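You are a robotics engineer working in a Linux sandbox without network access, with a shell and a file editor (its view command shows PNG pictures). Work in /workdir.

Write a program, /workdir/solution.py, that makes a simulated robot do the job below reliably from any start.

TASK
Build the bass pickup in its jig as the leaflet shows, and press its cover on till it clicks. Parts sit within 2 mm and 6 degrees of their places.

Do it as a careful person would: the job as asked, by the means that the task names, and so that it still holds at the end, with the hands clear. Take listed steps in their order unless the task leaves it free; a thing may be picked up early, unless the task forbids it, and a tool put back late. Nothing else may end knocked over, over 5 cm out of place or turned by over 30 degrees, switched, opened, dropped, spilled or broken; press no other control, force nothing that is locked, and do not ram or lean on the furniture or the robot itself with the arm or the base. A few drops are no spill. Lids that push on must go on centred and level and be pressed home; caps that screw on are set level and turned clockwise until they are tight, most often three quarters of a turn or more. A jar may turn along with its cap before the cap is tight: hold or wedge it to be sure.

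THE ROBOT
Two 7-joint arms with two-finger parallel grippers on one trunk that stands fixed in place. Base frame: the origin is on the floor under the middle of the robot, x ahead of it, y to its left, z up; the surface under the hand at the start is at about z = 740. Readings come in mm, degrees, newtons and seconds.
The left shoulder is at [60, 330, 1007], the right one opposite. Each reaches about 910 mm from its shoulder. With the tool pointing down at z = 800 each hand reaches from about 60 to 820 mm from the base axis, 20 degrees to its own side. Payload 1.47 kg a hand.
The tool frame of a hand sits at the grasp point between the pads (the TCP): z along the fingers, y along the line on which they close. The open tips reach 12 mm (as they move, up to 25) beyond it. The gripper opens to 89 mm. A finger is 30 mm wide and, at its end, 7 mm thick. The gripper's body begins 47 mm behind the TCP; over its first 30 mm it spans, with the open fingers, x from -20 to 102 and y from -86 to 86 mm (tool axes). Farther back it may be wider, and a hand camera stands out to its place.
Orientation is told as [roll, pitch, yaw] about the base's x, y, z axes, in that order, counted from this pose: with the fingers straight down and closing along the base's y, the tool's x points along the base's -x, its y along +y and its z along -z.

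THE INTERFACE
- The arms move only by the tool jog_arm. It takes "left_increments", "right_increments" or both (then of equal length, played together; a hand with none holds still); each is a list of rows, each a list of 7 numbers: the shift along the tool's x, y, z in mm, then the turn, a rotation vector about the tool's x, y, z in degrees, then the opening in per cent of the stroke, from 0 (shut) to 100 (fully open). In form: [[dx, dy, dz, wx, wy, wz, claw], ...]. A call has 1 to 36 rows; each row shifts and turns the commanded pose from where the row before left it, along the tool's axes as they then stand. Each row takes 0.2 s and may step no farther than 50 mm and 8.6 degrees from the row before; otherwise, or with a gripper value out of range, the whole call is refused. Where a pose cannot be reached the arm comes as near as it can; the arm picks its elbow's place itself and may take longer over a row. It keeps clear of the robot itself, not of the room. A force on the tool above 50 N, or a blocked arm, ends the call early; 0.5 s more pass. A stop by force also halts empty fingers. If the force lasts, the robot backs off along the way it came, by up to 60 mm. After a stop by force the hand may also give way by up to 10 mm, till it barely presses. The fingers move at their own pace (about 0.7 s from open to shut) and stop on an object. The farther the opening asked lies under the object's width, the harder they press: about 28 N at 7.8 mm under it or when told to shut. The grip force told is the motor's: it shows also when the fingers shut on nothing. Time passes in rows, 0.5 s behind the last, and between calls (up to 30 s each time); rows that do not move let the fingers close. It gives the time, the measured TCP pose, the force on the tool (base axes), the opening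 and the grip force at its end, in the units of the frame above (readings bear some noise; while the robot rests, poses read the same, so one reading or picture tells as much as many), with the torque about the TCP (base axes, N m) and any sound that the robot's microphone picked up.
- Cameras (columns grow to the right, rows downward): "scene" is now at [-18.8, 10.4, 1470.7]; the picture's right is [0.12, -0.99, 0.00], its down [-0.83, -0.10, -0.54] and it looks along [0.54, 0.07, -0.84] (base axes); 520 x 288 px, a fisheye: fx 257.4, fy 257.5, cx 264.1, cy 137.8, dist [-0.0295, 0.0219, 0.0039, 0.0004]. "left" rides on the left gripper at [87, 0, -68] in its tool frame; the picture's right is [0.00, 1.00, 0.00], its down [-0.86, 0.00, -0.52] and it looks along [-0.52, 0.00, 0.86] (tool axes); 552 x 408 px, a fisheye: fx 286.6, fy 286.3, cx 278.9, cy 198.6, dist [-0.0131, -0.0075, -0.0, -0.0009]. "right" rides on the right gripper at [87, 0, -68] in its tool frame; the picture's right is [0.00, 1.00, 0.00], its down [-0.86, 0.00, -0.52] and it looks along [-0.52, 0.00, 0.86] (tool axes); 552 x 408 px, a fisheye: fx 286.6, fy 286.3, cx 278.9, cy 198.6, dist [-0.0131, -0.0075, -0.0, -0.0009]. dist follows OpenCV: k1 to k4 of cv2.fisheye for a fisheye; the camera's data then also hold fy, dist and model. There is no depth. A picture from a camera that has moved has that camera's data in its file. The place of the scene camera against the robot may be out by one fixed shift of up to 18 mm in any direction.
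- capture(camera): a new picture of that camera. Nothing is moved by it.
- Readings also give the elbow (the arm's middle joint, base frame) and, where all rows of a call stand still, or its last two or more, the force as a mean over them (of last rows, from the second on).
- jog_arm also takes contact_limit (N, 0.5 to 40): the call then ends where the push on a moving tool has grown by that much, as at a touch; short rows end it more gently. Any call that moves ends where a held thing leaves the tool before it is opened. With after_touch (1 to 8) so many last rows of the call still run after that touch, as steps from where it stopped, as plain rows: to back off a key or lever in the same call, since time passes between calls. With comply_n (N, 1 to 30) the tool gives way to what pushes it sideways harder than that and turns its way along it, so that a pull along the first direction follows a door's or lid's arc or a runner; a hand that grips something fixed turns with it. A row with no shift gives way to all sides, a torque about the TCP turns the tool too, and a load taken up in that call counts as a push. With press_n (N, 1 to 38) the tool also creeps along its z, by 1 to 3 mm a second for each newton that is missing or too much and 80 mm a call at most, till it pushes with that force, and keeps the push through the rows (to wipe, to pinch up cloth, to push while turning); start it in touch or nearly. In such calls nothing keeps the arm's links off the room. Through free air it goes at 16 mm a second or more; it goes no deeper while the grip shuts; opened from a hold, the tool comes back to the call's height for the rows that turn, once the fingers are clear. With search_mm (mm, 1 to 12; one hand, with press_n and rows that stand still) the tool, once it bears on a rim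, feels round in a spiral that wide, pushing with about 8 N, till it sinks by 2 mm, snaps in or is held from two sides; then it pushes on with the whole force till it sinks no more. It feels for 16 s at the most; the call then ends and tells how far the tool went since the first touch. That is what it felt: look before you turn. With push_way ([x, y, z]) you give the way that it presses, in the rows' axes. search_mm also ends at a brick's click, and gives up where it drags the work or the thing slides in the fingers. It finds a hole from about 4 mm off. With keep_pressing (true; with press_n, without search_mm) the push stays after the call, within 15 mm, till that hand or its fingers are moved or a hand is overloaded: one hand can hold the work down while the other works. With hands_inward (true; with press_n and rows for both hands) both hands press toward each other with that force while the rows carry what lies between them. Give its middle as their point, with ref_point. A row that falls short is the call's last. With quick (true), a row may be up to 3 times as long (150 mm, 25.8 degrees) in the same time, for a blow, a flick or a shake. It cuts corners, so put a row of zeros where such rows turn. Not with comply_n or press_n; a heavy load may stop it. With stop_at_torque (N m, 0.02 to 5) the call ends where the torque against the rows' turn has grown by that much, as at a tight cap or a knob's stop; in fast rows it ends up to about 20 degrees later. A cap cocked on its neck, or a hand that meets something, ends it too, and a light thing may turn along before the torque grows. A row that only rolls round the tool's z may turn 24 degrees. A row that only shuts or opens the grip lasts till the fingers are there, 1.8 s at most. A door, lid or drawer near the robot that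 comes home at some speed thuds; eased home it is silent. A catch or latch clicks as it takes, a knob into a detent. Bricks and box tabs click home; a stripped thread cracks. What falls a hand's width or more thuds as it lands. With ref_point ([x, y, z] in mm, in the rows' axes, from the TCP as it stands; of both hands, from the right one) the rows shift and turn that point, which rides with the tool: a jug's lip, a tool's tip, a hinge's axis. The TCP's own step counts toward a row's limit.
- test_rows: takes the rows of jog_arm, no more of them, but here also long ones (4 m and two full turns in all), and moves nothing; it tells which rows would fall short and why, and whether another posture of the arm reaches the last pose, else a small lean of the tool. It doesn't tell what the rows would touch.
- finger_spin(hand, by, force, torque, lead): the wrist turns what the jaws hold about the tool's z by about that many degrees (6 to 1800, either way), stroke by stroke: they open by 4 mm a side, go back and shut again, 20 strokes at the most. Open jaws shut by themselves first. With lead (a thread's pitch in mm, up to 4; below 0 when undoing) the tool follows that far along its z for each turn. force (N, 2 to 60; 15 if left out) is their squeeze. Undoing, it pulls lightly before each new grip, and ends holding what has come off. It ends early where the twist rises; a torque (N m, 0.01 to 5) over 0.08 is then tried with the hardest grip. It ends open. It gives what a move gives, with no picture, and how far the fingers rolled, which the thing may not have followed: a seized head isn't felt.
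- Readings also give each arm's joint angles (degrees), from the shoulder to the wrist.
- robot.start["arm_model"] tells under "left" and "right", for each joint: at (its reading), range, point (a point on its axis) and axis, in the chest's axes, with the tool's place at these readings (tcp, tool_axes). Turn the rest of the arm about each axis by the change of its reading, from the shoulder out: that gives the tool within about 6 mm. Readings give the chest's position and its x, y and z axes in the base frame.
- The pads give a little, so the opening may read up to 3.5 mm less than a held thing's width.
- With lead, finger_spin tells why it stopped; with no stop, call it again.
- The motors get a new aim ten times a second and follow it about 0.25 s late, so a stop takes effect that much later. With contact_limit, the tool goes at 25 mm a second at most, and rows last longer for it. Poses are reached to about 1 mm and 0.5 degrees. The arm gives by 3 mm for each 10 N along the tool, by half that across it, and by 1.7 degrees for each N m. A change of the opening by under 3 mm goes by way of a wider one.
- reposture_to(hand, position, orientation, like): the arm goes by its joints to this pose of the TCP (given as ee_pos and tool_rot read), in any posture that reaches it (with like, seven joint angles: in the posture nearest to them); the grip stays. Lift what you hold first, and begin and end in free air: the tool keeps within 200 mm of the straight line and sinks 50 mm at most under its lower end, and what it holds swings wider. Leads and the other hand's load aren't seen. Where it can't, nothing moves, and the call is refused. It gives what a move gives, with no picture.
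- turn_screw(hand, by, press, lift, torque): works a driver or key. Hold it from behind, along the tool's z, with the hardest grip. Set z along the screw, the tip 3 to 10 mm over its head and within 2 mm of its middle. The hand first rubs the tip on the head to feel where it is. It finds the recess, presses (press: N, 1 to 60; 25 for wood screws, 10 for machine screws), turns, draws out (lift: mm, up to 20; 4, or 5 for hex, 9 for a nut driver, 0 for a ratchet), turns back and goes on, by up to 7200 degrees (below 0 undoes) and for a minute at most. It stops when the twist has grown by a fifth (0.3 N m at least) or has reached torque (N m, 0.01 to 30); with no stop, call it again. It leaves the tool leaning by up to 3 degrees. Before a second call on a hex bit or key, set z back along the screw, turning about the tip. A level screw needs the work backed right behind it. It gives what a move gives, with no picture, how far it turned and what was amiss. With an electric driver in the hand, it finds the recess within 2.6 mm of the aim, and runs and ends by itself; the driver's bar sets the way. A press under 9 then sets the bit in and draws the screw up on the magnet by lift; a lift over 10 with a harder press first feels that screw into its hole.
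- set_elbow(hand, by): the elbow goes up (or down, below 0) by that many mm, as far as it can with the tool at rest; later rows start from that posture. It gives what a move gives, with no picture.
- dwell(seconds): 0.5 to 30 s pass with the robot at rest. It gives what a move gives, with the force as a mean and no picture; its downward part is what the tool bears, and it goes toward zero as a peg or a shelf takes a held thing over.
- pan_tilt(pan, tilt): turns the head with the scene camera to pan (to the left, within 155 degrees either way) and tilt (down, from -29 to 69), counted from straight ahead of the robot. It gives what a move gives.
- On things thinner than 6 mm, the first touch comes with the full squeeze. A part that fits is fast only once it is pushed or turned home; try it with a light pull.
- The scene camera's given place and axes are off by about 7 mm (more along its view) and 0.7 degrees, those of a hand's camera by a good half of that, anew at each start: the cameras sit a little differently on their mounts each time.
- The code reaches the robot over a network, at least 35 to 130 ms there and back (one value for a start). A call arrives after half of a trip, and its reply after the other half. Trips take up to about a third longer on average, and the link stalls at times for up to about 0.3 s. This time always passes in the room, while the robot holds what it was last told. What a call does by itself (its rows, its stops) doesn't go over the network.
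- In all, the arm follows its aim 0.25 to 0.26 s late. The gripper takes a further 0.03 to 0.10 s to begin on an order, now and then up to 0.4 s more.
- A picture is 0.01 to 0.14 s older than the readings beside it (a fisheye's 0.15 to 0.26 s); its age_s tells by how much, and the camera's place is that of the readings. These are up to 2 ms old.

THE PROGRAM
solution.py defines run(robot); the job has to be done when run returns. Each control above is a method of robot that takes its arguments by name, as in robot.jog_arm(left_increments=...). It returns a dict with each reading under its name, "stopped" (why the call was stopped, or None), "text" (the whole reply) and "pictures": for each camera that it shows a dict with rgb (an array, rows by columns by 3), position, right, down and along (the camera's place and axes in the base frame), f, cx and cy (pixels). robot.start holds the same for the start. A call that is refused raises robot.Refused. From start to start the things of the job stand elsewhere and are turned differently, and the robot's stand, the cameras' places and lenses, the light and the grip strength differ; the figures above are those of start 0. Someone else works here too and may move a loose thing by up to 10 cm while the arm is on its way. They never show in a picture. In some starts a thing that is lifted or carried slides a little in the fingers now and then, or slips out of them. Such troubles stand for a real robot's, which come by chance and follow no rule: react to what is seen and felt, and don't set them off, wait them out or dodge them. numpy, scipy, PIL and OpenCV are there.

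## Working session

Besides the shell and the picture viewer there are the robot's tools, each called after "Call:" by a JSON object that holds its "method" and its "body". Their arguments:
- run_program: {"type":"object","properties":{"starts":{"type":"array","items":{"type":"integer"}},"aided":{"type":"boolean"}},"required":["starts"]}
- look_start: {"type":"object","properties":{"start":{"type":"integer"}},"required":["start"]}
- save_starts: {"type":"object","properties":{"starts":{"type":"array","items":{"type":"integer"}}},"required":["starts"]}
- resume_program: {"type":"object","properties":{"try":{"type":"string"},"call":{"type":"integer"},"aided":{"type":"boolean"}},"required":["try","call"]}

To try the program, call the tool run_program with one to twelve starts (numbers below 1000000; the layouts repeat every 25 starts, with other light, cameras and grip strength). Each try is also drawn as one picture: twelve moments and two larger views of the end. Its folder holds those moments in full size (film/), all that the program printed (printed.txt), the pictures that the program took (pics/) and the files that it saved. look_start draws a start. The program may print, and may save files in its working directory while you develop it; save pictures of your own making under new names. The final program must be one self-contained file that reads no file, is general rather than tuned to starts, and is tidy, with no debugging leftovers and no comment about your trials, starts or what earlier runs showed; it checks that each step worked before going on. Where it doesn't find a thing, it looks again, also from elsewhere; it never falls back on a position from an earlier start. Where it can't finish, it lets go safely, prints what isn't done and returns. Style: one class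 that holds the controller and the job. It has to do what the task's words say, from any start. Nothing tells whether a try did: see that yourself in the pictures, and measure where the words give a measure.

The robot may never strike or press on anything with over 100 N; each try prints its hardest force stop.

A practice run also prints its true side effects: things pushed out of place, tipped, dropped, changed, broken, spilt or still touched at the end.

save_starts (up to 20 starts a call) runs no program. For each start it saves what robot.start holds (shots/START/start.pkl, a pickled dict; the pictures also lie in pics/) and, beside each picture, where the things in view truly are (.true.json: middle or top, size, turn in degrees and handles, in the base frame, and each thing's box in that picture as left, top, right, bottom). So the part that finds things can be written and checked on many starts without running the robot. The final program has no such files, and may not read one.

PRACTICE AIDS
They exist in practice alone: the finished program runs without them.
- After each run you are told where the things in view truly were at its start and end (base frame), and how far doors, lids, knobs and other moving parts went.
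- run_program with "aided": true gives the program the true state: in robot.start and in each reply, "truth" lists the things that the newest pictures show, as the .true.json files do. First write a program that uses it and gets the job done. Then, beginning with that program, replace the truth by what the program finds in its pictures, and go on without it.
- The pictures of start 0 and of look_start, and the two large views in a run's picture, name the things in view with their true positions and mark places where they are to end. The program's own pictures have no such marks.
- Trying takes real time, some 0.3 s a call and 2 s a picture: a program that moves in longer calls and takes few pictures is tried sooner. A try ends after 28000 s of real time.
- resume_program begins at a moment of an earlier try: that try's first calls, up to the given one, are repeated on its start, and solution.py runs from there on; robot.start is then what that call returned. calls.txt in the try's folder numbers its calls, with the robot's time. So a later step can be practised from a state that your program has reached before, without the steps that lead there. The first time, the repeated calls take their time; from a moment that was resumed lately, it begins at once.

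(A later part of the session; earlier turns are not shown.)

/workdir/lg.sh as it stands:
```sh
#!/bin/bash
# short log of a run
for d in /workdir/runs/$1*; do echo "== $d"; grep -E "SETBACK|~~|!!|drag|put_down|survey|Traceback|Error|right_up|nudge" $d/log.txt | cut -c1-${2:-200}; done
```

Call:
{"method": "run_program", "body": {"starts": [27,28,29,31,33,35,36,25,32], "aided": true}}

```text
start 27: the program ran to its end; ended at 1585 s after 1075 calls; force stops 0; side effects: bp pole5 is still touched; picture: runs/022_start27/film.png
truly, at the start (base frame, mm): pickup baseplate middle [446.0, 225.0, 751.0], turned -139.0 degrees; ferrite bar middle [459.0, 71.0, 757.0], turned -105.0 degrees; wound coil middle [621.0, 312.0, 746.0], turned 33.0 degrees; wound coil middle [636.0, 205.0, 746.0], turned 55.0 degrees; pole piece middle [509.0, -151.0, 752.0], turned -92.0 degrees; pole piece middle [421.0, -22.0, 752.0], turned 12.0 degrees; pole piece middle [642.0, -77.0, 752.0], turned 169.0 degrees; pole piece middle [675.0, 88.0, 752.0], turned 153.0 degrees; pole piece middle [366.0, 147.0, 752.0], turned -79.0 degrees; pole piece middle [749.0, -172.0, 752.0], turned -42.0 degrees; pole piece middle [457.0, -48.0, 752.0], turned 25.0 degrees; pole piece middle [616.0, -239.0, 752.0], turned 37.0 degrees; pickup cover middle [416.0, -166.0, 750.0], turned -46.0 degrees; pole holder middle [585.0, -130.0, 747.0], turned -90.0 degrees; magnet rest middle [459.0, 71.0, 747.0], turned -105.0 degrees; leaflet middle [836.0, 94.0, 873.0], turned -97.0 degrees
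truly, at the end (base frame, mm): pickup baseplate middle [575.0, 61.0, 769.0], turned 90.0 degrees; wound coil middle [587.0, 61.0, 773.0], turned -90.0 degrees; wound coil middle [564.0, 61.0, 773.0], turned -90.0 degrees; pole piece middle [587.0, 32.0, 773.0], turned -81.0 degrees; pole piece middle [587.0, 70.0, 773.0], turned 24.0 degrees; pole piece middle [564.0, 70.0, 773.0], turned 146.0 degrees; pole piece middle [564.0, 52.0, 773.0], turned -124.0 degrees; pole piece middle [587.0, 89.0, 773.0], turned -85.0 degrees; pole piece middle [379.0, -420.0, 969.0], turned 57.0 degrees; pole piece middle [587.0, 51.0, 773.0], turned 44.0 degrees; pole piece middle [564.0, 89.0, 773.0], turned 65.0 degrees; pickup cover middle [416.0, -166.0, 750.0], turned -46.0 degrees; tuning machine middle [655.0, -574.0, 758.0], turned -90.0 degrees; tuning machine middle [656.0, -636.0, 758.0], turned -90.0 degrees; pole holder middle [585.0, -130.0, 747.0], turned -90.0 degrees; magnet rest middle [459.0, 71.0, 747.0], turned -105.0 degrees
Setback: the pole does not sit in its seat
Setback: the pole does not go into its seat
Setback: the pole does not go into its seat
Setback: the pole does not go into its seat
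Setback: the pole does not go into its seat
Setback: the pole does not go into its seat
built 10 robot time 1585.0 real 1356

start 28: the program ran to its end; ended at 608 s after 385 calls; force stops 0; side effects: none; picture: runs/022_start28/film.png
truly, at the start (base frame, mm): pickup baseplate middle [518.0, 202.0, 750.0], turned 65.0 degrees; ferrite bar middle [441.0, 34.0, 757.0], turned -95.0 degrees; wound coil middle [661.0, 234.0, 746.0], turned 36.0 degrees; wound coil middle [651.0, 141.0, 746.0], turned 168.0 degrees; pole piece middle [506.0, 6.0, 752.0], turned 168.0 degrees; pole piece middle [474.0, -198.0, 752.0], turned 3.0 degrees; pole piece middle [582.0, -362.0, 752.0], turned -102.0 degrees; pole piece middle [697.0, -75.0, 752.0], turned -63.0 degrees; pole piece middle [569.0, -188.0, 752.0], turned -179.0 degrees; pole piece middle [543.0, 122.0, 752.0], turned 62.0 degrees; pole piece middle [524.0, -185.0, 752.0], turned -74.0 degrees; pickup cover middle [502.0, -103.0, 750.0], turned -126.0 degrees; magnet rest middle [441.0, 34.0, 747.0], turned -95.0 degrees; pole holder middle [635.0, -180.0, 747.0], turned -90.0 degrees
truly, at the end (base frame, mm): pickup baseplate middle [625.0, 10.0, 769.0], turned -90.0 degrees; ferrite bar middle [615.0, 11.0, 767.0], turned -86.0 degrees; wound coil middle [661.0, 234.0, 746.0], turned 36.0 degrees; wound coil middle [651.0, 141.0, 746.0], turned 168.0 degrees; pole piece middle [506.0, 6.0, 752.0], turned 168.0 degrees; pole piece middle [474.0, -198.0, 752.0], turned 3.0 degrees; pole piece middle [582.0, -362.0, 752.0], turned -102.0 degrees; pole piece middle [697.0, -75.0, 752.0], turned -63.0 degrees; pole piece middle [569.0, -188.0, 752.0], turned -179.0 degrees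; pole piece middle [543.0, 122.0, 752.0], turned 62.0 degrees; pole piece middle [524.0, -185.0, 752.0], turned -74.0 degrees; pole piece middle [681.0, 24.0, 752.0], turned -37.0 degrees; pickup cover middle [502.0, -103.0, 750.0], turned -126.0 degrees; pole holder middle [635.0, -180.0, 747.0], turned -90.0 degrees
Setback: stopped in row 2 (left hand): the held thing left the tool; the commanded pose is now the measured one
Setback: the bar is not to be seen
Setback: the bar is not to be seen
Setback: the bar is not to be seen
Setback: the bar is not to be seen
Setback: the bar is not to be seen
built 1 robot time 607.5 real 618

start 29: the program ran to its end; ended at 797 s after 552 calls; force stops 0; side effects: none; picture: runs/022_start29/film.png
truly, at the start (base frame, mm): pickup baseplate middle [508.0, 157.0, 751.0], turned -170.0 degrees; ferrite bar middle [517.0, -23.0, 757.0], turned -96.0 degrees; wound coil middle [617.0, 221.0, 746.0], turned 131.0 degrees; wound coil middle [740.0, 186.0, 746.0], turned -146.0 degrees; pole piece middle [587.0, 18.0, 752.0], turned 63.0 degrees; pole piece middle [592.0, 111.0, 752.0], turned -75.0 degrees; pole piece middle [602.0, -303.0, 752.0], turned -123.0 degrees; pole piece middle [632.0, -303.0, 752.0], turned 95.0 degrees; pole piece middle [496.0, 67.0, 752.0], turned 124.0 degrees; pole piece middle [582.0, -264.0, 752.0], turned 27.0 degrees; pole piece middle [521.0, -222.0, 752.0], turned -114.0 degrees; pole piece middle [451.0, -79.0, 752.0], turned 68.0 degrees; pickup cover middle [570.0, -142.0, 750.0], turned -143.0 degrees; magnet rest middle [517.0, -23.0, 747.0], turned -96.0 degrees; pole holder middle [685.0, -180.0, 747.0], turned -90.0 degrees
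truly, at the end (base frame, mm): pickup baseplate middle [675.0, 10.0, 769.0], turned 90.0 degrees; wound coil middle [686.0, 10.0, 773.0], turned 90.0 degrees; wound coil middle [664.0, 10.0, 773.0], turned 90.0 degrees; pole piece middle [663.0, 39.0, 773.0], turned 64.0 degrees; pole piece middle [663.0, 19.0, 773.0], turned -83.0 degrees; pole piece middle [686.0, 20.0, 773.0], turned 116.0 degrees; pole piece middle [686.0, -18.0, 773.0], turned 61.0 degrees; pole piece middle [687.0, 1.0, 773.0], turned -100.0 degrees; pole piece middle [686.0, 39.0, 773.0], turned 79.0 degrees; pickup cover middle [675.0, 10.0, 773.0], turned -90.0 degrees
Setback: stopped in row 3 (left hand): the held thing left the tool; the commanded pose is now the measured one
built 13 robot time 797.3 real 689

start 31: the program ran to its end; ended at 924 s after 636 calls; force stops 1, the hardest at 50 N; side effects: none; picture: runs/022_start31/film.png
truly, at the start (base frame, mm): pickup baseplate middle [615.0, 140.0, 751.0], turned -7.0 degrees; ferrite bar middle [508.0, 78.0, 757.0], turned -109.0 degrees; wound coil middle [433.0, -33.0, 746.0], turned 90.0 degrees; wound coil middle [478.0, 182.0, 746.0], turned -157.0 degrees; pole piece middle [732.0, -7.0, 752.0], turned -39.0 degrees; pole piece middle [728.0, -163.0, 752.0], turned -136.0 degrees; pole piece middle [741.0, -55.0, 752.0], turned -85.0 degrees; pole piece middle [541.0, -60.0, 752.0], turned -109.0 degrees; pole piece middle [733.0, 31.0, 752.0], turned -101.0 degrees; pole piece middle [738.0, -117.0, 752.0], turned -11.0 degrees; pole piece middle [740.0, -316.0, 752.0], turned -132.0 degrees; pickup cover middle [520.0, -129.0, 750.0], turned -158.0 degrees; magnet rest middle [508.0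, 78.0, 747.0], turned -109.0 degrees; pole holder middle [635.0, -180.0, 747.0], turned -90.0 degrees
truly, at the end (base frame, mm): pole piece middle [636.0, 1.0, 773.0], turned -12.0 degrees; pole piece middle [636.0, 20.0, 773.0], turned -109.0 degrees; pole piece middle [613.0, 1.0, 773.0], turned -41.0 degrees; pole piece middle [636.0, 39.0, 773.0], turned -94.0 degrees; pole piece middle [636.0, -18.0, 773.0], turned -75.0 degrees; pole piece middle [613.0, 39.0, 773.0], turned 19.0 degrees; pole piece middle [613.0, -18.0, 773.0], turned 0.0 degrees; pole piece middle [613.0, 20.0, 773.0], turned -5.0 degrees; pickup cover middle [625.0, 11.0, 773.0], turned 90.0 degrees; pole holder middle [635.0, -180.0, 747.0], turned -90.0 degrees; magnet rest middle [507.0, 78.0, 747.0], turned -109.0 degrees
Setback: stopped in row 2 (left hand): the held thing left the tool; the commanded pose is now the measured one
Setback: the fingers missed the bar
Setback: the fingers missed the bar
Setback: the bar is no longer where it was
Setback: the fingers missed the bar
built 13 robot time 923.5 real 753

start 33: the program ran to its end; ended at 760 s after 532 calls; force stops 0; side effects: none; picture: runs/022_start33/film.png
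truly, at the start (base frame, mm): pickup baseplate middle [555.0, 264.0, 750.0], turned -83.0 degrees; ferrite bar middle [535.0, -11.0, 757.0], turned -63.0 degrees; wound coil middle [649.0, 157.0, 746.0], turned 67.0 degrees; wound coil middle [501.0, 129.0, 746.0], turned -83.0 degrees; pole piece middle [548.0, -309.0, 752.0], turned -95.0 degrees; pole piece middle [607.0, -107.0, 752.0], turned 53.0 degrees; pole piece middle [464.0, -25.0, 752.0], turned 9.0 degrees; pole piece middle [562.0, 62.0, 752.0], turned 9.0 degrees; pole piece middle [753.0, -120.0, 752.0], turned 107.0 degrees; pole piece middle [764.0, 128.0, 752.0], turned 9.0 degrees; pole piece middle [556.0, 105.0, 752.0], turned 79.0 degrees; pole piece middle [669.0, -329.0, 752.0], turned -74.0 degrees; pickup cover middle [519.0, -158.0, 750.0], turned -92.0 degrees; magnet rest middle [535.0, -11.0, 747.0], turned -63.0 degrees
truly, at the end (base frame, mm): pole piece middle [687.0, 20.0, 773.0], turned -40.0 degrees; pole piece middle [664.0, 38.0, 773.0], turned 72.0 degrees; pole piece middle [687.0, 39.0, 773.0], turned 27.0 degrees; pole piece middle [687.0, -18.0, 773.0], turned -5.0 degrees; pole piece middle [665.0, 1.0, 773.0], turned 129.0 degrees; pole piece middle [664.0, -19.0, 773.0], turned -11.0 degrees; pole piece middle [687.0, 1.0, 773.0], turned 73.0 degrees; pole piece middle [664.0, 19.0, 773.0], turned -55.0 degrees; pickup cover middle [675.0, 10.0, 773.0], turned -90.0 degrees
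Setback: the pole cannot be seated as it is held
built 13 robot time 759.7 real 649

start 35: the program ran to its end; ended at 606 s after 448 calls; force stops 0; side effects: none; picture: runs/022_start35/film.png
truly, at the start (base frame, mm): pickup baseplate middle [559.0, 263.0, 751.0], turned 144.0 degrees; ferrite bar middle [531.0, 22.0, 757.0], turned -95.0 degrees; wound coil middle [707.0, 356.0, 746.0], turned -163.0 degrees; wound coil middle [546.0, 143.0, 746.0], turned -174.0 degrees; pole piece middle [464.0, 176.0, 752.0], turned 99.0 degrees; pole piece middle [618.0, -139.0, 752.0], turned -58.0 degrees; pole piece middle [581.0, 24.0, 752.0], turned 171.0 degrees; pole piece middle [612.0, -96.0, 752.0], turned -108.0 degrees; pole piece middle [592.0, -32.0, 752.0], turned -16.0 degrees; pole piece middle [750.0, -28.0, 752.0], turned -65.0 degrees; pole piece middle [503.0, -57.0, 752.0], turned 152.0 degrees; pole piece middle [755.0, 87.0, 752.0], turned -55.0 degrees; pickup cover middle [537.0, -184.0, 750.0], turned 94.0 degrees; magnet rest middle [531.0, 22.0, 747.0], turned -95.0 degrees; pole holder middle [685.0, -130.0, 747.0], turned -90.0 degrees
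truly, at the end (base frame, mm): pole piece middle [687.0, 88.0, 773.0], turned 101.0 degrees; pole piece middle [664.0, 69.0, 773.0], turned -70.0 degrees; pole piece middle [687.0, 50.0, 773.0], turned 167.0 degrees; pole piece middle [664.0, 88.0, 773.0], turned -80.0 degrees; pole piece middle [687.0, 31.0, 773.0], turned 9.0 degrees; pole piece middle [664.0, 50.0, 773.0], turned -78.0 degrees; pole piece middle [687.0, 69.0, 773.0], turned 168.0 degrees; pole piece middle [664.0, 31.0, 773.0], turned -85.0 degrees; pickup cover middle [675.0, 60.0, 773.0], turned 90.0 degrees
built 13 robot time 606.0 real 544

start 36: the program ran to its end; ended at 645 s after 464 calls; force stops 0; side effects: none; picture: runs/022_start36/film.png
truly, at the start (base frame, mm): pickup baseplate middle [492.0, 27.0, 750.0], turned -95.0 degrees; ferrite bar middle [522.0, -136.0, 757.0], turned -93.0 degrees; wound coil middle [521.0, 174.0, 746.0], turned -112.0 degrees; wound coil middle [710.0, 202.0, 746.0], turned 62.0 degrees; pole piece middle [711.0, -407.0, 752.0], turned -52.0 degrees; pole piece middle [509.0, -54.0, 752.0], turned -111.0 degrees; pole piece middle [541.0, -270.0, 752.0], turned -80.0 degrees; pole piece middle [471.0, -167.0, 752.0], turned 160.0 degrees; pole piece middle [564.0, 85.0, 752.0], turned 124.0 degrees; pole piece middle [645.0, 56.0, 752.0], turned 65.0 degrees; pole piece middle [503.0, -272.0, 752.0], turned 159.0 degrees; pole piece middle [718.0, -4.0, 752.0], turned 100.0 degrees; pickup cover middle [534.0, -370.0, 750.0], turned 175.0 degrees; magnet rest middle [522.0, -136.0, 747.0], turned -93.0 degrees; pole holder middle [635.0, -230.0, 747.0], turned -90.0 degrees
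truly, at the end (base frame, mm): pickup baseplate middle [625.0, -39.0, 769.0], turned -90.0 degrees; wound coil middle [637.0, -40.0, 773.0], turned 90.0 degrees; wound coil middle [613.0, -39.0, 773.0], turned -90.0 degrees; pole piece middle [637.0, -68.0, 773.0], turned -52.0 degrees; pole piece middle [636.0, -11.0, 773.0], turned 170.0 degrees; pole piece middle [613.0, -11.0, 773.0], turned 109.0 degrees; pole piece middle [613.0, -30.0, 773.0], turned 0.0 degrees; pole piece middle [636.0, -30.0, 773.0], turned -169.0 degrees; pole piece middle [614.0, -68.0, 773.0], turned 123.0 degrees; pickup cover middle [625.0, -39.0, 773.0], turned -90.0 degrees; pole holder middle [635.0, -230.0, 747.0], turned -90.0 degrees; magnet rest middle [522.0, -136.0, 747.0], turned -93.0 degrees
built 13 robot time 644.8 real 556

start 25: the program ran to its end; ended at 684 s after 491 calls; force stops 0; side effects: none; picture: runs/022_start25/film.png
truly, at the start (base frame, mm): pickup baseplate middle [588.0, 238.0, 750.0], turned -102.0 degrees; ferrite bar middle [541.0, 103.0, 757.0], turned -97.0 degrees; wound coil middle [603.0, 36.0, 746.0], turned -95.0 degrees; wound coil middle [699.0, 322.0, 746.0], turned 147.0 degrees; pole piece middle [491.0, 215.0, 752.0], turned 129.0 degrees; pole piece middle [683.0, 192.0, 752.0], turned 156.0 degrees; pole piece middle [575.0, -75.0, 752.0], turned 37.0 degrees; pole piece middle [759.0, 115.0, 752.0], turned -86.0 degrees; pole piece middle [503.0, -90.0, 752.0], turned 81.0 degrees; pole piece middle [671.0, 261.0, 752.0], turned 5.0 degrees; pole piece middle [558.0, -3.0, 752.0], turned 38.0 degrees; pole piece middle [592.0, 159.0, 752.0], turned 63.0 degrees; pickup cover middle [531.0, -176.0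, 750.0], turned 173.0 degrees; magnet rest middle [541.0, 103.0, 747.0], turned -97.0 degrees; pole holder middle [685.0, -130.0, 747.0], turned -90.0 degrees
truly, at the end (base frame, mm): pole piece middle [686.0, 89.0, 773.0], turned 130.0 degrees; pole piece middle [664.0, 51.0, 773.0], turned 141.0 degrees; pole piece middle [686.0, 32.0, 773.0], turned 48.0 degrees; pole piece middle [664.0, 32.0, 773.0], turned -102.0 degrees; pole piece middle [686.0, 70.0, 773.0], turned 93.0 degrees; pole piece middle [664.0, 70.0, 773.0], turned -16.0 degrees; pole piece middle [686.0, 51.0, 773.0], turned 38.0 degrees; pole piece middle [664.0, 89.0, 773.0], turned 63.0 degrees; pickup cover middle [675.0, 61.0, 773.0], turned 90.0 degrees; magnet rest middle [540.0, 104.0, 747.0], turned -98.0 degrees
built 13 robot time 683.6 real 588

start 32: the program ran to its end; ended at 632 s after 454 calls; force stops 0; side effects: none; picture: runs/022_start32/film.png
truly, at the start (base frame, mm): pickup baseplate middle [421.0, 377.0, 750.0], turned 120.0 degrees; ferrite bar middle [471.0, 85.0, 757.0], turned -83.0 degrees; wound coil middle [536.0, 277.0, 746.0], turned 161.0 degrees; wound coil middle [456.0, 222.0, 746.0], turned 100.0 degrees; pole piece middle [469.0, -29.0, 752.0], turned 4.0 degrees; pole piece middle [547.0, 23.0, 752.0], turned -122.0 degrees; pole piece middle [662.0, -147.0, 752.0], turned -28.0 degrees; pole piece middle [641.0, -230.0, 752.0], turned 33.0 degrees; pole piece middle [502.0, -120.0, 752.0], turned 23.0 degrees; pole piece middle [399.0, 36.0, 752.0], turned -151.0 degrees; pole piece middle [661.0, -38.0, 752.0], turned -101.0 degrees; pickup cover middle [428.0, -178.0, 750.0], turned 84.0 degrees; pole holder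 middle [585.0, -80.0, 747.0], turned -90.0 degrees; magnet rest middle [471.0, 85.0, 747.0], turned -83.0 degrees; leaflet middle [802.0, 101.0, 873.0], turned -94.0 degrees
truly, at the end (base frame, mm): pickup baseplate middle [575.0, 110.0, 769.0], turned 90.0 degrees; wound coil middle [564.0, 111.0, 773.0], turned 91.0 degrees; wound coil middle [587.0, 111.0, 773.0], turned 89.0 degrees; pole piece middle [587.0, 120.0, 773.0], turned 40.0 degrees; pole piece middle [587.0, 82.0, 773.0], turned -66.0 degrees; pole piece middle [564.0, 101.0, 773.0], turned 124.0 degrees; pole piece middle [564.0, 82.0, 773.0], turned -79.0 degrees; pole piece middle [587.0, 101.0, 773.0], turned 36.0 degrees; pole piece middle [587.0, 139.0, 773.0], turned -116.0 degrees; pole piece middle [564.0, 120.0, 773.0], turned -56.0 degrees; pickup cover middle [575.0, 110.0, 773.0], turned 90.0 degrees; tuning machine middle [655.0, -524.0, 758.0], turned -90.0 degrees; tuning machine middle [655.0, -586.0, 758.0], turned -90.0 degrees; magnet rest middle [471.0, 85.0, 747.0], turned -83.0 degrees; tuning machine middle [737.0, -524.0, 758.0], turned -90.0 degrees
built 13 robot time 632.3 real 566
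```

```bash
cd /workdir && ./lg.sh 022 170 | grep -v "survey$" | head -120
```

```text
== /workdir/runs/022_start25
 244.4 drag <kind=coil pose=[602.96  35.97 739.92   0.     0.    84.72]> [ -0.35 -11.42   8.     0.     0.     0.08]
 266.9   ~~ NEW wound coil [570.00, 47.00, 746.00] -95.00 0 jog_arm [565.5  48.  777.2]
 673.8   !! jog_arm None snap [] [left, [675.50, 60.00, 806.70], 37.50]
== /workdir/runs/022_start27
 595.0   ~~ NEW pole piece [566.00, 48.00, 788.00] -132.00 21 jog_arm [574.2  41.4 816.9]
 615.0 SETBACK in inspect the pole does not sit in its seat
 803.9 SETBACK in insert the pole does not go into its seat
 805.1 put_down [ 10.23 -11.12   2.     0.     0.     0.  ]
 818.3   ~~ NEW pole piece [450.00, -31.00, 752.00] 107.00 0 jog_arm [453.9 -26.9 782.7]
 998.2 SETBACK in insert the pole does not go into its seat
 999.4 put_down [ 10.23 -11.12   2.     0.     0.     0.  ]
1012.7   ~~ NEW pole piece [401.00, 0.00, 752.00] 106.00 0 jog_arm [399.3   0.7 782.3]
1194.3 SETBACK in insert the pole does not go into its seat
1195.5 put_down [ 10.23 -11.12   2.     0.     0.     0.  ]
1208.3   ~~ NEW pole piece [450.00, -29.00, 752.00] 105.00 0 jog_arm [450.1 -29.  782.9]
1387.7 SETBACK in insert the pole does not go into its seat
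1388.8 put_down [ 10.23 -11.12   2.     0.     0.     0.  ]
1580.2 SETBACK in insert the pole does not go into its seat
1585.0   ~~ SLID pole [-0.69  0.36  2.4 ] [378.00, -421.00, 968.00] tilt 1 open 8.90 reposture_to
== /workdir/runs/022_start28
 189.6   !! jog_arm stopped in row 2 (left hand): the held thing left the tool; the commanded pose is now the measured one None [] [left, [624.80, 9.30, 821.10], 0.00]
 189.6   ~~ SLID bar [-2.19 10.07 28.14] [615.00, 11.00, 767.00] tilt 180 open 0.00 jog_arm
 189.6 SETBACK in insert stopped in row 2 (left hand): the held thing left the tool; the commanded pose is now the measured one
 192.3   ~~ NEW ferrite bar [615.00, 11.00, 767.00] -86.00 180 jog_arm [625.    9.6 828.4]
== /workdir/runs/022_start29
 248.2 drag <kind=coil pose=[739.01 186.2  740.77   0.     0.    33.81]> [ -0.32 -11.8    8.     0.     0.    -0.04]
 268.4   ~~ NEW wound coil [728.00, 250.00, 746.00] -146.00 0 jog_arm [728.  252.4 777.2]
 269.6   ~~ NEW wound coil [728.00, 253.00, 746.00] -146.00 0 jog_arm [727.8 255.6 777.3]
 271.0   ~~ NEW wound coil [726.00, 254.00, 746.00] -146.00 0 jog_arm [727.9 257.  784.1]
 328.7   ~~ SLID coil [ 3.21  2.14 31.17] [728.00, 254.00, 749.00] tilt 0 open 21.10 jog_arm
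 329.9   !! jog_arm stopped in row 3 (left hand): the held thing left the tool; the commanded pose is now the measured one None [] [left, [717.50, 237.40, 810.20], 0.00]
 329.9   ~~ SLID coil [ 14.94 -12.35   5.67] [728.00, 254.00, 746.00] tilt 0 open 0.00 jog_arm
 329.9 SETBACK in insert stopped in row 3 (left hand): the held thing left the tool; the commanded pose is now the measured one
 331.0   ~~ SLID coil [-0.95  2.19  0.64] [728.00, 254.00, 746.00] tilt 0 open 0.00 dwell
 768.2   !! jog_arm stopped in row 26 (right hand): the force on the tool changed by as much as was asked; the commanded pose now lies on the row's line, as far along as 
== /workdir/runs/022_start31
 183.8   !! jog_arm stopped in row 2 (left hand): the held thing left the tool; the commanded pose is now the measured one None [] [left, [522.10, 70.30, 826.20], 0.00]
 183.8   ~~ SLID bar [-7.74 63.68 57.77] [463.00, 96.00, 743.00] tilt 180 open 0.00 jog_arm
 183.8 SETBACK in insert stopped in row 2 (left hand): the held thing left the tool; the commanded pose is now the measured one
 186.5   ~~ NEW ferrite bar [463.00, 96.00, 743.00] -125.00 180 jog_arm [521.9  70.1 834.3]
 240.2   ~~ NEW ferrite bar [460.00, 99.00, 743.00] -127.00 180 jog_arm [463.8  95.9 770.3]
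 241.8   ~~ NEW ferrite bar [457.00, 101.00, 743.00] -128.00 180 jog_arm [464.2  95.6 770.6]
 241.8 SETBACK in take the fingers missed the bar
 243.2   ~~ NEW ferrite bar [455.00, 101.00, 743.00] -128.00 180 jog_arm [463.8  95.  776.8]
 298.6   ~~ NEW ferrite bar [451.00, 105.00, 743.00] -128.00 180 jog_arm [455.9 101.3 770.2]
 300.4   ~~ NEW ferrite bar [447.00, 108.00, 743.00] -127.00 180 jog_arm [456.  101.2 771.2]
 300.4 SETBACK in take the fingers missed the bar
 350.1 SETBACK in take the bar is no longer where it was
 405.0   !! jog_arm stopped in row 2 (left hand): the force on the tool passed its limit at 50 N (the readings are from after the stop); the commanded pose is now the mea
 406.9   ~~ NEW ferrite bar [442.00, 112.00, 743.00] -127.00 177 jog_arm [448.4 107.7 771. ]
 406.9 SETBACK in take the fingers missed the bar
 479.1   ~~ NEW ferrite bar [626.00, 9.00, 764.00] -90.00 180 jog_arm [626.2   9.2 789.3]
 896.3   !! jog_arm stopped in row 26 (left hand): the force on the tool changed by as much as was asked; the commanded pose now lies on the row's line, as far along as t
== /workdir/runs/022_start32
 621.6   !! jog_arm None snap [] [right, [575.80, 111.10, 806.70], 37.40]
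== /workdir/runs/022_start33
 353.0 SETBACK in insert the pole cannot be seated as it is held
 354.8 put_down [-9.82 11.68  2.    0.    0.    0.  ]
 368.8   ~~ NEW pole piece [526.00, 70.00, 752.00] -35.00 0 jog_arm [526.9  75.8 784. ]
 748.6   !! jog_arm stopped in row 9 (left hand): the force on the tool changed by as much as was asked; the commanded pose now lies on the row's line, as far along as th
== /workdir/runs/022_start35
 596.1   !! jog_arm None snap [] [left, [675.70, 59.60, 806.70], 37.70]
== /workdir/runs/022_start36
 634.1   !! jog_arm stopped in row 9 (right hand): the force on the tool changed by as much as was asked; the commanded pose now lies on the row's line, as far along as t
```

```bash
cd /workdir && awk '$1>565 && $1<640' runs/022_start27/log.txt | cut -c1-230; echo; awk '$1>160 && $1<195' runs/022_start28/log.txt | cut -c1-230
```

```text
 565.6     fit T:pole [60] [674.72  88.01 740.24   0.02  -0.01  -0.06] q 0.58 d [ 0.07  0.04 -0.08  0.01 -0.   -0.  ] [[675.00, 88.00], 740.00, 153.00, 0]
 565.6     fit D:pole [60] [674.86  88.37 740.4   -0.01  -0.    -0.13] q 0.93 d [ 0.21  0.4   0.08 -0.01 -0.   -0.08] [[675.00, 88.00], 740.00, 153.00, 0]
 570.1     feel False at [673.6  88.9 782.8] miss [-1.26  0.53  0.5 ] F [-0.30, 0.20, 0.50]
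 571.5     shut 9.80 23.00
 573.0 insert [ 10.23 -11.12   2.     0.     0.     0.  ]
 581.8     fit H:pole [61] [587.17 112.02 792.48  -0.67   0.83 149.36] q 0.58 d [ 0.14 -0.04  0.02 -0.77  0.73 -0.01] [[588.00, 112.00], 792.00, -132.00, 3]
 581.8     fit H:pole [61] [586.19 112.52 792.3   -0.57  -1.22 149.36] q 0.53 d [-1.31  0.03 -0.14 -0.65  5.68 -0.03] [[588.00, 112.00], 792.00, -132.00, 3]
 581.8     fit H:pole [61] [587.74 111.6  792.56  -0.6    2.35 149.36] q 0.58 d [ 1.95  0.03  0.18 -0.72 -4.75  0.03] [[588.00, 112.00], 792.00, -132.00, 3]
 581.8  -> load [   2.04   -0.66   41.3  -175.6    -0.42  179.73]
 588.1     feel True at [573.9  42.2 817.6] miss [-0.02  0.11  3.34] F [0.40, -0.70, 0.50]
 592.6     feel True at [574.2  41.6 816.1] miss [ 0.28 -0.49  1.84] F [-0.50, -0.80, 0.20]
 595.0   ~~ NEW pole piece [566.00, 48.00, 788.00] -132.00 21 jog_arm [574.2  41.4 816.9]
 596.5 inspect left pole [ 10.23 -11.12   2.     0.     0.     0.  ]
 599.5     fit S:pole [62] [563.78  49.95 763.08   0.01  -0.02 -90.35] q 0.12 d [ 0.01 -0.02  1.73  0.    0.    0.  ] [[566.00, 48.00], 775.00, -132.00, 21]
 607.8     fit S:pole [63] [563.66  49.83 767.66   0.02  -0.01 -90.35] q 0.50 d [ 0.13 -0.13  6.32  0.01  0.01  0.  ] [[566.00, 48.00], 775.00, -132.00, 21]
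 615.0     fit S:pole [64] [563.85  49.97 761.63   0.01  -0.02 -90.35] q 0.42 d [-0.02  0.06  0.29 -0.   -0.    0.  ] [[566.00, 48.00], 775.00, -132.00, 21]
 615.0 SETBACK in inspect the pole does not sit in its seat
 617.9 survey

 161.5     feel True at [625.    9.  786.9] miss [-0.27  0.03  1.82] F [-0.60, -0.30, 0.10]
 165.0 inspect left baseplate [0. 0. 0. 0. 0. 0.]
 169.9     fit H:baseplate [22] [624.98   9.43 759.48   0.11   0.19 -89.81] q 0.96 d [ 0.58 -0.13  0.36  0.1   0.2   0.53] [[625.00, 10.00], 759.00, -89.00, 0]
 169.9  -> inspect [ 0.58 -0.13  0.36  0.1   0.2   0.53]
 172.3 take <item=<kind=bar pose=[440.41  34.09 754.15   0.     0.    85.  ]> hand=left held=[ -0.     0.    27.69 180.     0.   180.  ] pose=[440.41  34.09 781.84 180.    -0.   -95.  ] direct=True cost=6.74>
 175.5     fit T:bar [23] [440.72  33.47 754.38   0.    -0.01  84.96] q 0.79 d [-0.58 -0.36  0.22  0.   -0.01 -0.04] [[441.00, 34.00], 754.00, -95.00, 0]
 178.4     fit T:bar [24] [440.5   33.38 754.51  -0.    -0.04  84.9 ] q 0.79 d [-0.12  0.22  0.25 -0.   -0.02 -0.06] [[441.00, 34.00], 754.00, -95.00, 0]
 181.9     feel False at [441.1  34.5 781.8] miss [ 0.6   1.12 -0.28] F [0.10, 0.60, 0.20]
 183.2     shut 10.80 28.40
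 184.4 insert [ 0.58 -0.13  2.    0.    0.    0.53]
 189.6   !! jog_arm stopped in row 2 (left hand): the held thing left the tool; the commanded pose is now the measured one None [] [left, [624.80, 9.30, 821.10], 0.00]
 189.6   ~~ SLID bar [-2.19 10.07 28.14] [615.00, 11.00, 767.00] tilt 180 open 0.00 jog_arm
 189.6 SETBACK in insert stopped in row 2 (left hand): the held thing left the tool; the commanded pose is now the measured one
 192.3   ~~ NEW ferrite bar [615.00, 11.00, 767.00] -86.00 180 jog_arm [625.    9.6 828.4]
 193.3 survey
```

```bash
cd /workdir && awk '$1>312 && $1<335' runs/022_start29/log.txt | cut -c1-230; echo; awk '$1>168 && $1<480' runs/022_start31/log.txt | grep -v "find" | cut -c1-230; echo;  awk '$1>335 && $1<370' runs/022_start33/log.txt | cut -c1-230
```

```text
 316.0     fit T:coil [41] [726.28 254.11 741.17   0.     0.02  34.35] q 0.83 d [0.64 0.43 0.29 0.   0.02 0.26] [[726.00, 254.00], 740.00, -146.00, 0]
 318.9     fit T:coil [42] [726.59 254.03 741.45   0.     0.04  34.28] q 0.92 d [ 0.21 -0.24  0.42 -0.    0.02 -0.07] [[726.00, 254.00], 740.00, -146.00, 0]
 323.6     feel False at [726.5 254.3 773.8] miss [-0.09  0.27 -1.  ] F [-0.40, 0.80, -0.10]
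 325.1     shut 22.00 22.00
 326.5 insert [ -0.32 -11.8    8.     0.     0.    -0.04]
 328.7   ~~ SLID coil [ 3.21  2.14 31.17] [728.00, 254.00, 749.00] tilt 0 open 21.10 jog_arm
 329.9   !! jog_arm stopped in row 3 (left hand): the held thing left the tool; the commanded pose is now the measured one None [] [left, [717.50, 237.40, 810.20], 0.00]
 329.9   ~~ SLID coil [ 14.94 -12.35   5.67] [728.00, 254.00, 746.00] tilt 0 open 0.00 jog_arm
 329.9 SETBACK in insert stopped in row 3 (left hand): the held thing left the tool; the commanded pose is now the measured one
 331.0   ~~ SLID coil [-0.95  2.19  0.64] [728.00, 254.00, 746.00] tilt 0 open 0.00 dwell
 333.4 survey

 168.2 take <item=<kind=bar pose=[507.41  77.97 754.64   0.     0.    71.11]> hand=left held=[ -0.     0.    27.69 180.     0.   180.  ] pose=[ 507.41   77.97  782.33  180.      0.   -108.89] direct=True cost=7.00>
 171.3     fit T:bar [23] [507.51  77.78 754.52  -0.     0.01  71.25] q 0.70 d [-0.15 -0.15 -0.13 -0.    0.01  0.14] [[508.00, 78.00], 754.00, -109.00, 0]
 174.3     fit T:bar [24] [507.54  77.81 754.85   0.    -0.01  71.15] q 0.76 d [ 0.04 -0.02  0.28  0.   -0.02 -0.11] [[508.00, 78.00], 754.00, -109.00, 0]
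 177.9     feel False at [507.6  78.1 782.5] miss [0.06 0.29 0.1 ] F [0.30, 0.10, -0.60]
 179.2     shut 10.60 23.90
 180.4 insert [0.05 0.34 2.   0.   0.   0.06]
 183.8   !! jog_arm stopped in row 2 (left hand): the held thing left the tool; the commanded pose is now the measured one None [] [left, [522.10, 70.30, 826.20], 0.00]
 183.8   ~~ SLID bar [-7.74 63.68 57.77] [463.00, 96.00, 743.00] tilt 180 open 0.00 jog_arm
 183.8 SETBACK in insert stopped in row 2 (left hand): the held thing left the tool; the commanded pose is now the measured one
 186.5   ~~ NEW ferrite bar [463.00, 96.00, 743.00] -125.00 180 jog_arm [521.9  70.1 834.3]
 187.3 survey
 219.5 take <item=<kind=bar pose=[462.34  95.24 740.61   0.     0.    55.16]> hand=right held=[ -0.     0.    27.69 180.     0.   180.  ] pose=[462.34  95.24 768.29 180.    -0.    55.16] direct=True cost=4.42>
 230.7     fit T:bar [33] [462.9   95.7  740.63   0.    -0.    55.25] q 0.86 d [ 0.7  -0.2   0.02  0.   -0.    0.09] [[463.00, 96.00], 740.00, -125.00, 180]
 233.5     fit T:bar [34] [463.27  95.9  740.64   0.    -0.01  55.12] q 0.73 d [ 0.37 -0.19  0.02  0.   -0.   -0.14] [[463.00, 96.00], 740.00, -125.00, 180]
 238.8     feel False at [463.2  95.4 768.6] miss [-0.07 -0.5   0.28] F [0.10, -0.30, -0.40]
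 240.2   ~~ NEW ferrite bar [460.00, 99.00, 743.00] -127.00 180 jog_arm [463.8  95.9 770.3]
 240.2     shut 0.10 19.20
 241.8   ~~ NEW ferrite bar [457.00, 101.00, 743.00] -128.00 180 jog_arm [464.2  95.6 770.6]
 241.8 SETBACK in take the fingers missed the bar
 243.2   ~~ NEW ferrite bar [455.00, 101.00, 743.00] -128.00 180 jog_arm [463.8  95.  776.8]
 244.6 survey
 275.7 take <item=<kind=bar pose=[455.18 100.96 740.6    0.     0.    52.23]> hand=left held=[ -0.     0.    27.69 180.     0.   180.  ] pose=[455.18 100.96 768.29 180.    -0.    52.23] direct=True cost=4.29>
 288.7     fit T:bar [43] [455.62 101.21 740.75  -0.     0.01  51.91] q 0.79 d [ 0.47 -0.19  0.15 -0.    0.01 -0.32] [[455.00, 101.00], 740.00, -128.00, 180]
 291.7     fit T:bar [44] [455.58 101.26 740.61   0.    -0.01  51.67] q 0.74 d [ 0.01  0.06 -0.06  0.   -0.01 -0.23] [[455.00, 101.00], 740.00, -128.00, 180]
 297.2     feel False at [455.9 101.7 768.7] miss [0.32 0.44 0.37] F [0.20, 0.30, -0.50]
 298.6   ~~ NEW ferrite bar [451.00, 105.00, 743.00] -128.00 180 jog_arm [455.9 101.3 770.2]
 298.6     shut 0.20 20.30
 300.4   ~~ NEW ferrite bar [447.00, 108.00, 743.00] -127.00 180 jog_arm [456.  101.2 771.2]
 300.4 SETBACK in take the fingers missed the bar
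 303.4 survey
 334.9 take <item=<kind=bar pose=[446.52 107.74 740.6    0.     0.    53.09]> hand=right held=[ -0.     0.    27.69 180.     0.   180.  ] pose=[446.52 107.74 768.29 180.    -0.    53.09] direct=True cost=3.43>
 347.3     fit T:bar [53] [447.13 108.65 740.6    0.    -0.    52.94] q 0.96 d [ 1.09  0.06  0.    0.   -0.   -0.15] [[447.00, 108.00], 740.00, -127.00, 180]
 350.1     fit T:bar [54] [448.04 108.11 740.67   0.    -0.    51.53] q 0.64 d [ 0.13 -1.05  0.07  0.    0.   -1.41] [[447.00, 108.00], 740.00, -127.00, 180]
 350.1 SETBACK in take the bar is no longer where it was
 353.0 survey
 383.1 take <item=<kind=bar pose=[446.78 107.87 740.59   0.     0.    53.11]> hand=left held=[ -0.     0.    27.69 180.     0.   180.  ] pose=[446.78 107.87 768.28 180.     0.    53.11] direct=True cost=4.30>
 395.7     fit T:bar [63] [447.15 108.28 740.63   0.    -0.    53.27] q 0.66 d [ 0.55 -0.05  0.04  0.   -0.    0.16] [[447.00, 108.00], 740.00, -127.00, 180]
 398.5     fit T:bar [64] [447.61 108.22 740.66   0.    -0.    52.62] q 0.70 d [ 0.23 -0.4   0.04  0.   -0.   -0.65] [[447.00, 108.00], 740.00, -127.00, 180]
 404.0     feel False at [447.9 107.9 768.3] miss [ 0.29 -0.32 -0.02] F [-0.20, -0.40, 0.40]
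 405.0   !! jog_arm stopped in row 2 (left hand): the force on the tool passed its limit at 50 N (the readings are from after the stop); the commanded pose is now the measured one None [] [left, [448.20, 107.70, 770.30], 0.00]
 405.0     shut 0.00 19.00
 406.9   ~~ NEW ferrite bar [442.00, 112.00, 743.00] -127.00 177 jog_arm [448.4 107.7 771. ]
 406.9 SETBACK in take the fingers missed the bar
 410.0 survey
 441.5 take <item=<kind=bar pose=[441.58 112.11 740.59   0.     0.    53.18]> hand=right held=[ -0.     0.    27.69 180.     0.   180.  ] pose=[441.58 112.11 768.28 180.     0.    53.18] direct=True cost=3.43>
 453.4     fit T:bar [73] [442.27 112.6  740.51   0.    -0.01  53.07] q 0.69 d [ 0.81 -0.26 -0.08  0.   -0.01 -0.11] [[442.00, 112.00], 740.00, -127.00, 180]
 456.3     fit T:bar [74] [442.33 112.84 740.41   0.    -0.03  53.37] q 0.67 d [ 0.23  0.1  -0.14  0.   -0.02  0.3 ] [[442.00, 112.00], 740.00, -127.00, 180]
 461.6     feel False at [442.1 112.1 767.9] miss [-0.23 -0.74 -0.27] F [0.10, -0.20, -0.60]
 463.0     shut 10.80 23.50
 464.4 insert [0.05 0.34 2.   0.   0.   0.06]
 471.5     fit H:bar [75] [625.9    9.77 773.08   0.27  -0.45 -90.07] q 1.00 d [ 0.42  0.   -0.4   0.17 -0.25 -0.04] [[626.00, 9.00], 773.00, -90.00, 179]
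 471.5  -> load [   0.37    0.     27.82 -179.73    0.    179.97]
 476.9     feel True at [625.2  10.2 789.1] miss [-0.37  0.54  1.61] F [-0.50, -0.10, 0.50]
 479.1   ~~ NEW ferrite bar [626.00, 9.00, 764.00] -90.00 180 jog_arm [626.2   9.2 789.3]

 335.8     fit T:pole [39] [ 548.34 -308.67  740.06   -0.      0.     -0.1 ] q 0.88 d [-0.02 -0.34 -0.03 -0.    0.   -0.06] [[548.00, -309.00], 740.00, -95.00, 0]
 338.6     fit T:pole [40] [ 548.06 -308.82  740.05   -0.      0.01   -0.16] q 0.63 d [-0.28 -0.15 -0.03 -0.    0.01 -0.06] [[548.00, -309.00], 740.00, -95.00, 0]
 338.6     fit D:pole [40] [ 548.02 -308.83  740.08    0.      0.     -0.14] q 0.81 d [-0.32 -0.16 -0.    0.    0.   -0.04] [[548.00, -309.00], 740.00, -95.00, 0]
 342.5     feel False at [ 544.9 -308.6  783.4] miss [0.59 0.22 1.66] F [-0.20, -0.30, -0.50]
 343.9     shut 9.80 27.50
 345.3 insert [-9.82 11.68  2.    0.    0.    0.  ]
 353.0     fit H:pole [41] [ 679.73  -45.24  792.14   -0.34   -3.93 -149.77] q 0.42 d [ 1.11  0.37  0.07 -0.44 -3.83 -0.01] [[680.00, -45.00], 792.00, -64.00, 2]
 353.0     fit H:pole [41] [ 679.44  -45.41  792.05   -0.44  -10.41 -149.78] q 0.53 d [-1.25  0.38 -0.07 -0.52 -3.31  0.02] [[680.00, -45.00], 792.00, -64.00, 2]
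 353.0     fit H:pole [41] [ 680.13  -44.81  792.23    0.42    4.88 -149.74] q 0.53 d [ 3.19  0.19  0.43  0.3  -2.02 -0.01] [[680.00, -45.00], 792.00, -64.00, 2]
 353.0  -> load [ -5.24   0.4   44.15 178.7    0.01 179.93]
 353.0 SETBACK in insert the pole cannot be seated as it is held
 354.8 put_down [-9.82 11.68  2.    0.    0.    0.  ]
 361.2     fit H:pole [42] [ 524.47   69.04  754.25   -0.52    0.93 -120.24] q 0.69 d [-0.15  0.13  0.01 -0.52  1.01 -0.  ] [[525.00, 71.00], 754.00, -34.00, 10]
 361.2     fit H:pole [42] [ 524.39   68.86  754.37   -0.47   -1.13 -120.42] q 0.61 d [-2.69  0.16 -0.33 -0.47  5.95 -0.02] [[525.00, 71.00], 754.00, -34.00, 10]
 361.2     fit H:pole [42] [ 524.41   69.14  753.87   -0.      4.21 -120.09] q 0.58 d [ 2.51 -0.    0.39 -0.02 -2.71 -0.  ] [[525.00, 71.00], 754.00, -34.00, 10]
 361.2  -> load [ -5.09   0.53  44.15 178.18  -0.02 179.96]
 366.6     feel True at [526.9  75.8 784. ] miss [ 0.66 -0.18  3.85] F [-0.40, 0.70, 0.50]
 368.8   ~~ NEW pole piece [526.00, 70.00, 752.00] -35.00 0 jog_arm [526.9  75.8 784. ]
```

```bash
cd /workdir && ls runs/022_start31 && for d in runs/019* runs/02[0-2]*; do echo -n "$d: "; grep -A7 "take <item=<kind=bar" $d/log.txt | grep -E "feel|shut" | head -2 | sed 's/F \[.*//' | cut -c8- | tr -s ' ' | tr '\n' ' '; grep -A6 "H:bar" $d/log.txt | grep -E "feel" | sed 's/at \[.*miss/miss/; s/F \[.*//' | cut -c8- | tr -s ' '| tr '\n' ' '; echo; done; cat src/dev_collect.py | head -40
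```

```text
calls.txt
film
film.png
log.txt
pics
printed.txt
shots.pkl
solution.py
runs/019_start26:  feel False at [515. -14.7 783.1] miss [-0.23 0.32 0.48]   feel True miss [ 0.38 -0.63 1.49]  
runs/020_start25:  feel False at [541.3 102.6 782. ] miss [-0.04 -0.09 -0.5 ]   feel True at [675. 59.3 789.8] miss [-0.44 0.15 1.49]   feel True miss [-0.44 0.15 1.49]  
runs/020_start32:  feel False at [471.5 84.1 782.3] miss [ 0.77 -0.39 0.22]   feel False at [575. 108.9 789.3] miss [ 0.35 -0.29 1.29]   feel False miss [ 0.35 -0.29 1.29]  
runs/020_start34:  feel False at [540.5 116.3 782.4] miss [-0.61 0.11 -0.01]  
runs/021_start25:  feel False at [541.2 103.4 781.9] miss [0.06 0.23 0.12]   shut 11.30 26.60  feel True miss [-0.09 -0.05 1.89]  
runs/021_start30:  feel False at [464.6 34.9 782.2] miss [ 0.44 -0.87 0.37]   shut 11.10 28.30  feel True miss [ 0.02 -0.48 1.17]  
runs/021_start32:  feel False at [471.7 85.1 782. ] miss [0.7 0.35 0.15]   shut 11.10 27.40  feel True miss [0.19 0.54 1.24]  
runs/021_start34:  feel False at [541.2 116.7 781.9] miss [ 0.3 0.15 -0.3 ]   shut 11.20 28.60  feel True miss [ 0.02 -0.55 1.08]  
runs/022_start25:  feel False at [540.5 103.5 781.4] miss [-0.39 0.29 -0.26]   shut 10.90 27.60  feel True miss [ 0.29 -0.53 2.18]  
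runs/022_start27:  feel False at [459.3 71.5 782.1] miss [ 0.22 0.22 -0.04]   shut 10.90 22.80  feel True miss [-0.04 -0.24 2.95]   feel True miss [-0.14 0.36 1.05]  
runs/022_start28:  feel False at [441.1 34.5 781.8] miss [ 0.6 1.12 -0.28]   shut 10.80 28.40 
runs/022_start29:  feel False at [517.7 -22.1 782.3] miss [ 0.74 0.7 -0.27]   shut 10.70 22.00  feel True miss [ 1.21 -0.68 1.09]  
runs/022_start31:  feel False at [507.6 78.1 782.5] miss [0.06 0.29 0.1 ]   shut 10.60 23.90  feel True miss [-0.37 0.54 1.61]  
runs/022_start32:  feel False at [470.6 85.1 781.5] miss [ 0.2 -0.14 0.2 ]   shut 11.40 28.20  feel True miss [0.47 0.07 1.58]  
runs/022_start33:  feel False at [534.7 -11.3 781.7] miss [-0.08 -0.07 -0.25]   shut 11.00 28.00  feel False miss [ 0.97 -0.5 1.16]  
runs/022_start35:  feel False at [531.5 22.1 782.3] miss [-0.15 0.4 0.41]   shut 10.80 27.30  feel False miss [ 0.75 -0.04 1.24]  
runs/022_start36:  feel False at [ 521.3 -136.6 781.3] miss [-0.48 -0.19 -0.68]   shut 11.10 28.10  feel True miss [0.29 0.08 2. ]  

import pickle
def run(robot):
    b=PickupBuilder(robot);shots=[]
    T={}
    for t in robot.start['truth']: T.setdefault(t['name'],[]).append(t)
    def snap(h,name):
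        b.call('dwell',seconds=.5);o=robot.capture(camera=h)
        shots.append((name,h,o['pictures'][h],b.pose(h),b.opening(h),o.get('truth')))
        for t in o['truth']:
            if not any(norm(np.subtract(t['centre'],u['centre']))<3 for u in T.get(t['name'],[])):
                T.setdefault(t['name'],[]).append(t);print('new',name,t['name'],t['centre'])
    def eye(h,cam,turn,lean,roll=0):
        P=tool((0,0,0),heading(np.array(cam)-SHOULDER[h])+180+turn,lean,roll)
        return shifted(P,np.array(cam)-apply(P,[87,0,-68]))
    for h in HANDS: b.park(h)
    for h,pts in (('left',[(520,310),(700,310),(700,130),(520,130)]),('right',[(520,-50),(700,-50),(700,-230),(520,-230),(520,-400),(700,-400)])):
        for x,y in pts:
            b.travel(h,eye(h,(x,y,1000),0,12));snap(h,'s')
    J=np.array(T['pole holder'][0]['centre'])+[-10,190,15]
    for h in ('right','left'):
        for turn,lean,roll,d in ((0,10,0,150),(-70,12,0,150),(70,12,0,150),(0,32,0,140),(0,0,0,210)):
            for extra in (0,5,10,15,20,25):
                P=tool((0,0,0),heading(J-SHOULDER[h])+180+turn,lean,roll)
                az=heading(J-SHOULDER[h]);P=frame(yaw=az)@frame(pitch=-extra)@frame(yaw=-az)@P
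                cam=J-d*(P[:3,:3]@[-np.sin(.3),0,np.cos(.3)])
                P=shifted(P,cam-apply(P,[87,0,-68]))
                if b.in_reach(h,P): break
            else: print('no view',h,turn);continue
            try: b.travel(h,P);snap(h,'j')
            except Setback as e: print('SETBACK',e)
            print(h,turn,lean,extra,np.round(P[:3,3]),b.readings[h+'_joint angles'])
    pickle.dump((shots,{h:(robot.start['pictures'][h],robot.start[h+'_ee_pos'],robot.start[h+'_tool_rot']) for h in HANDS},T),open('shots.pkl','wb'))
```

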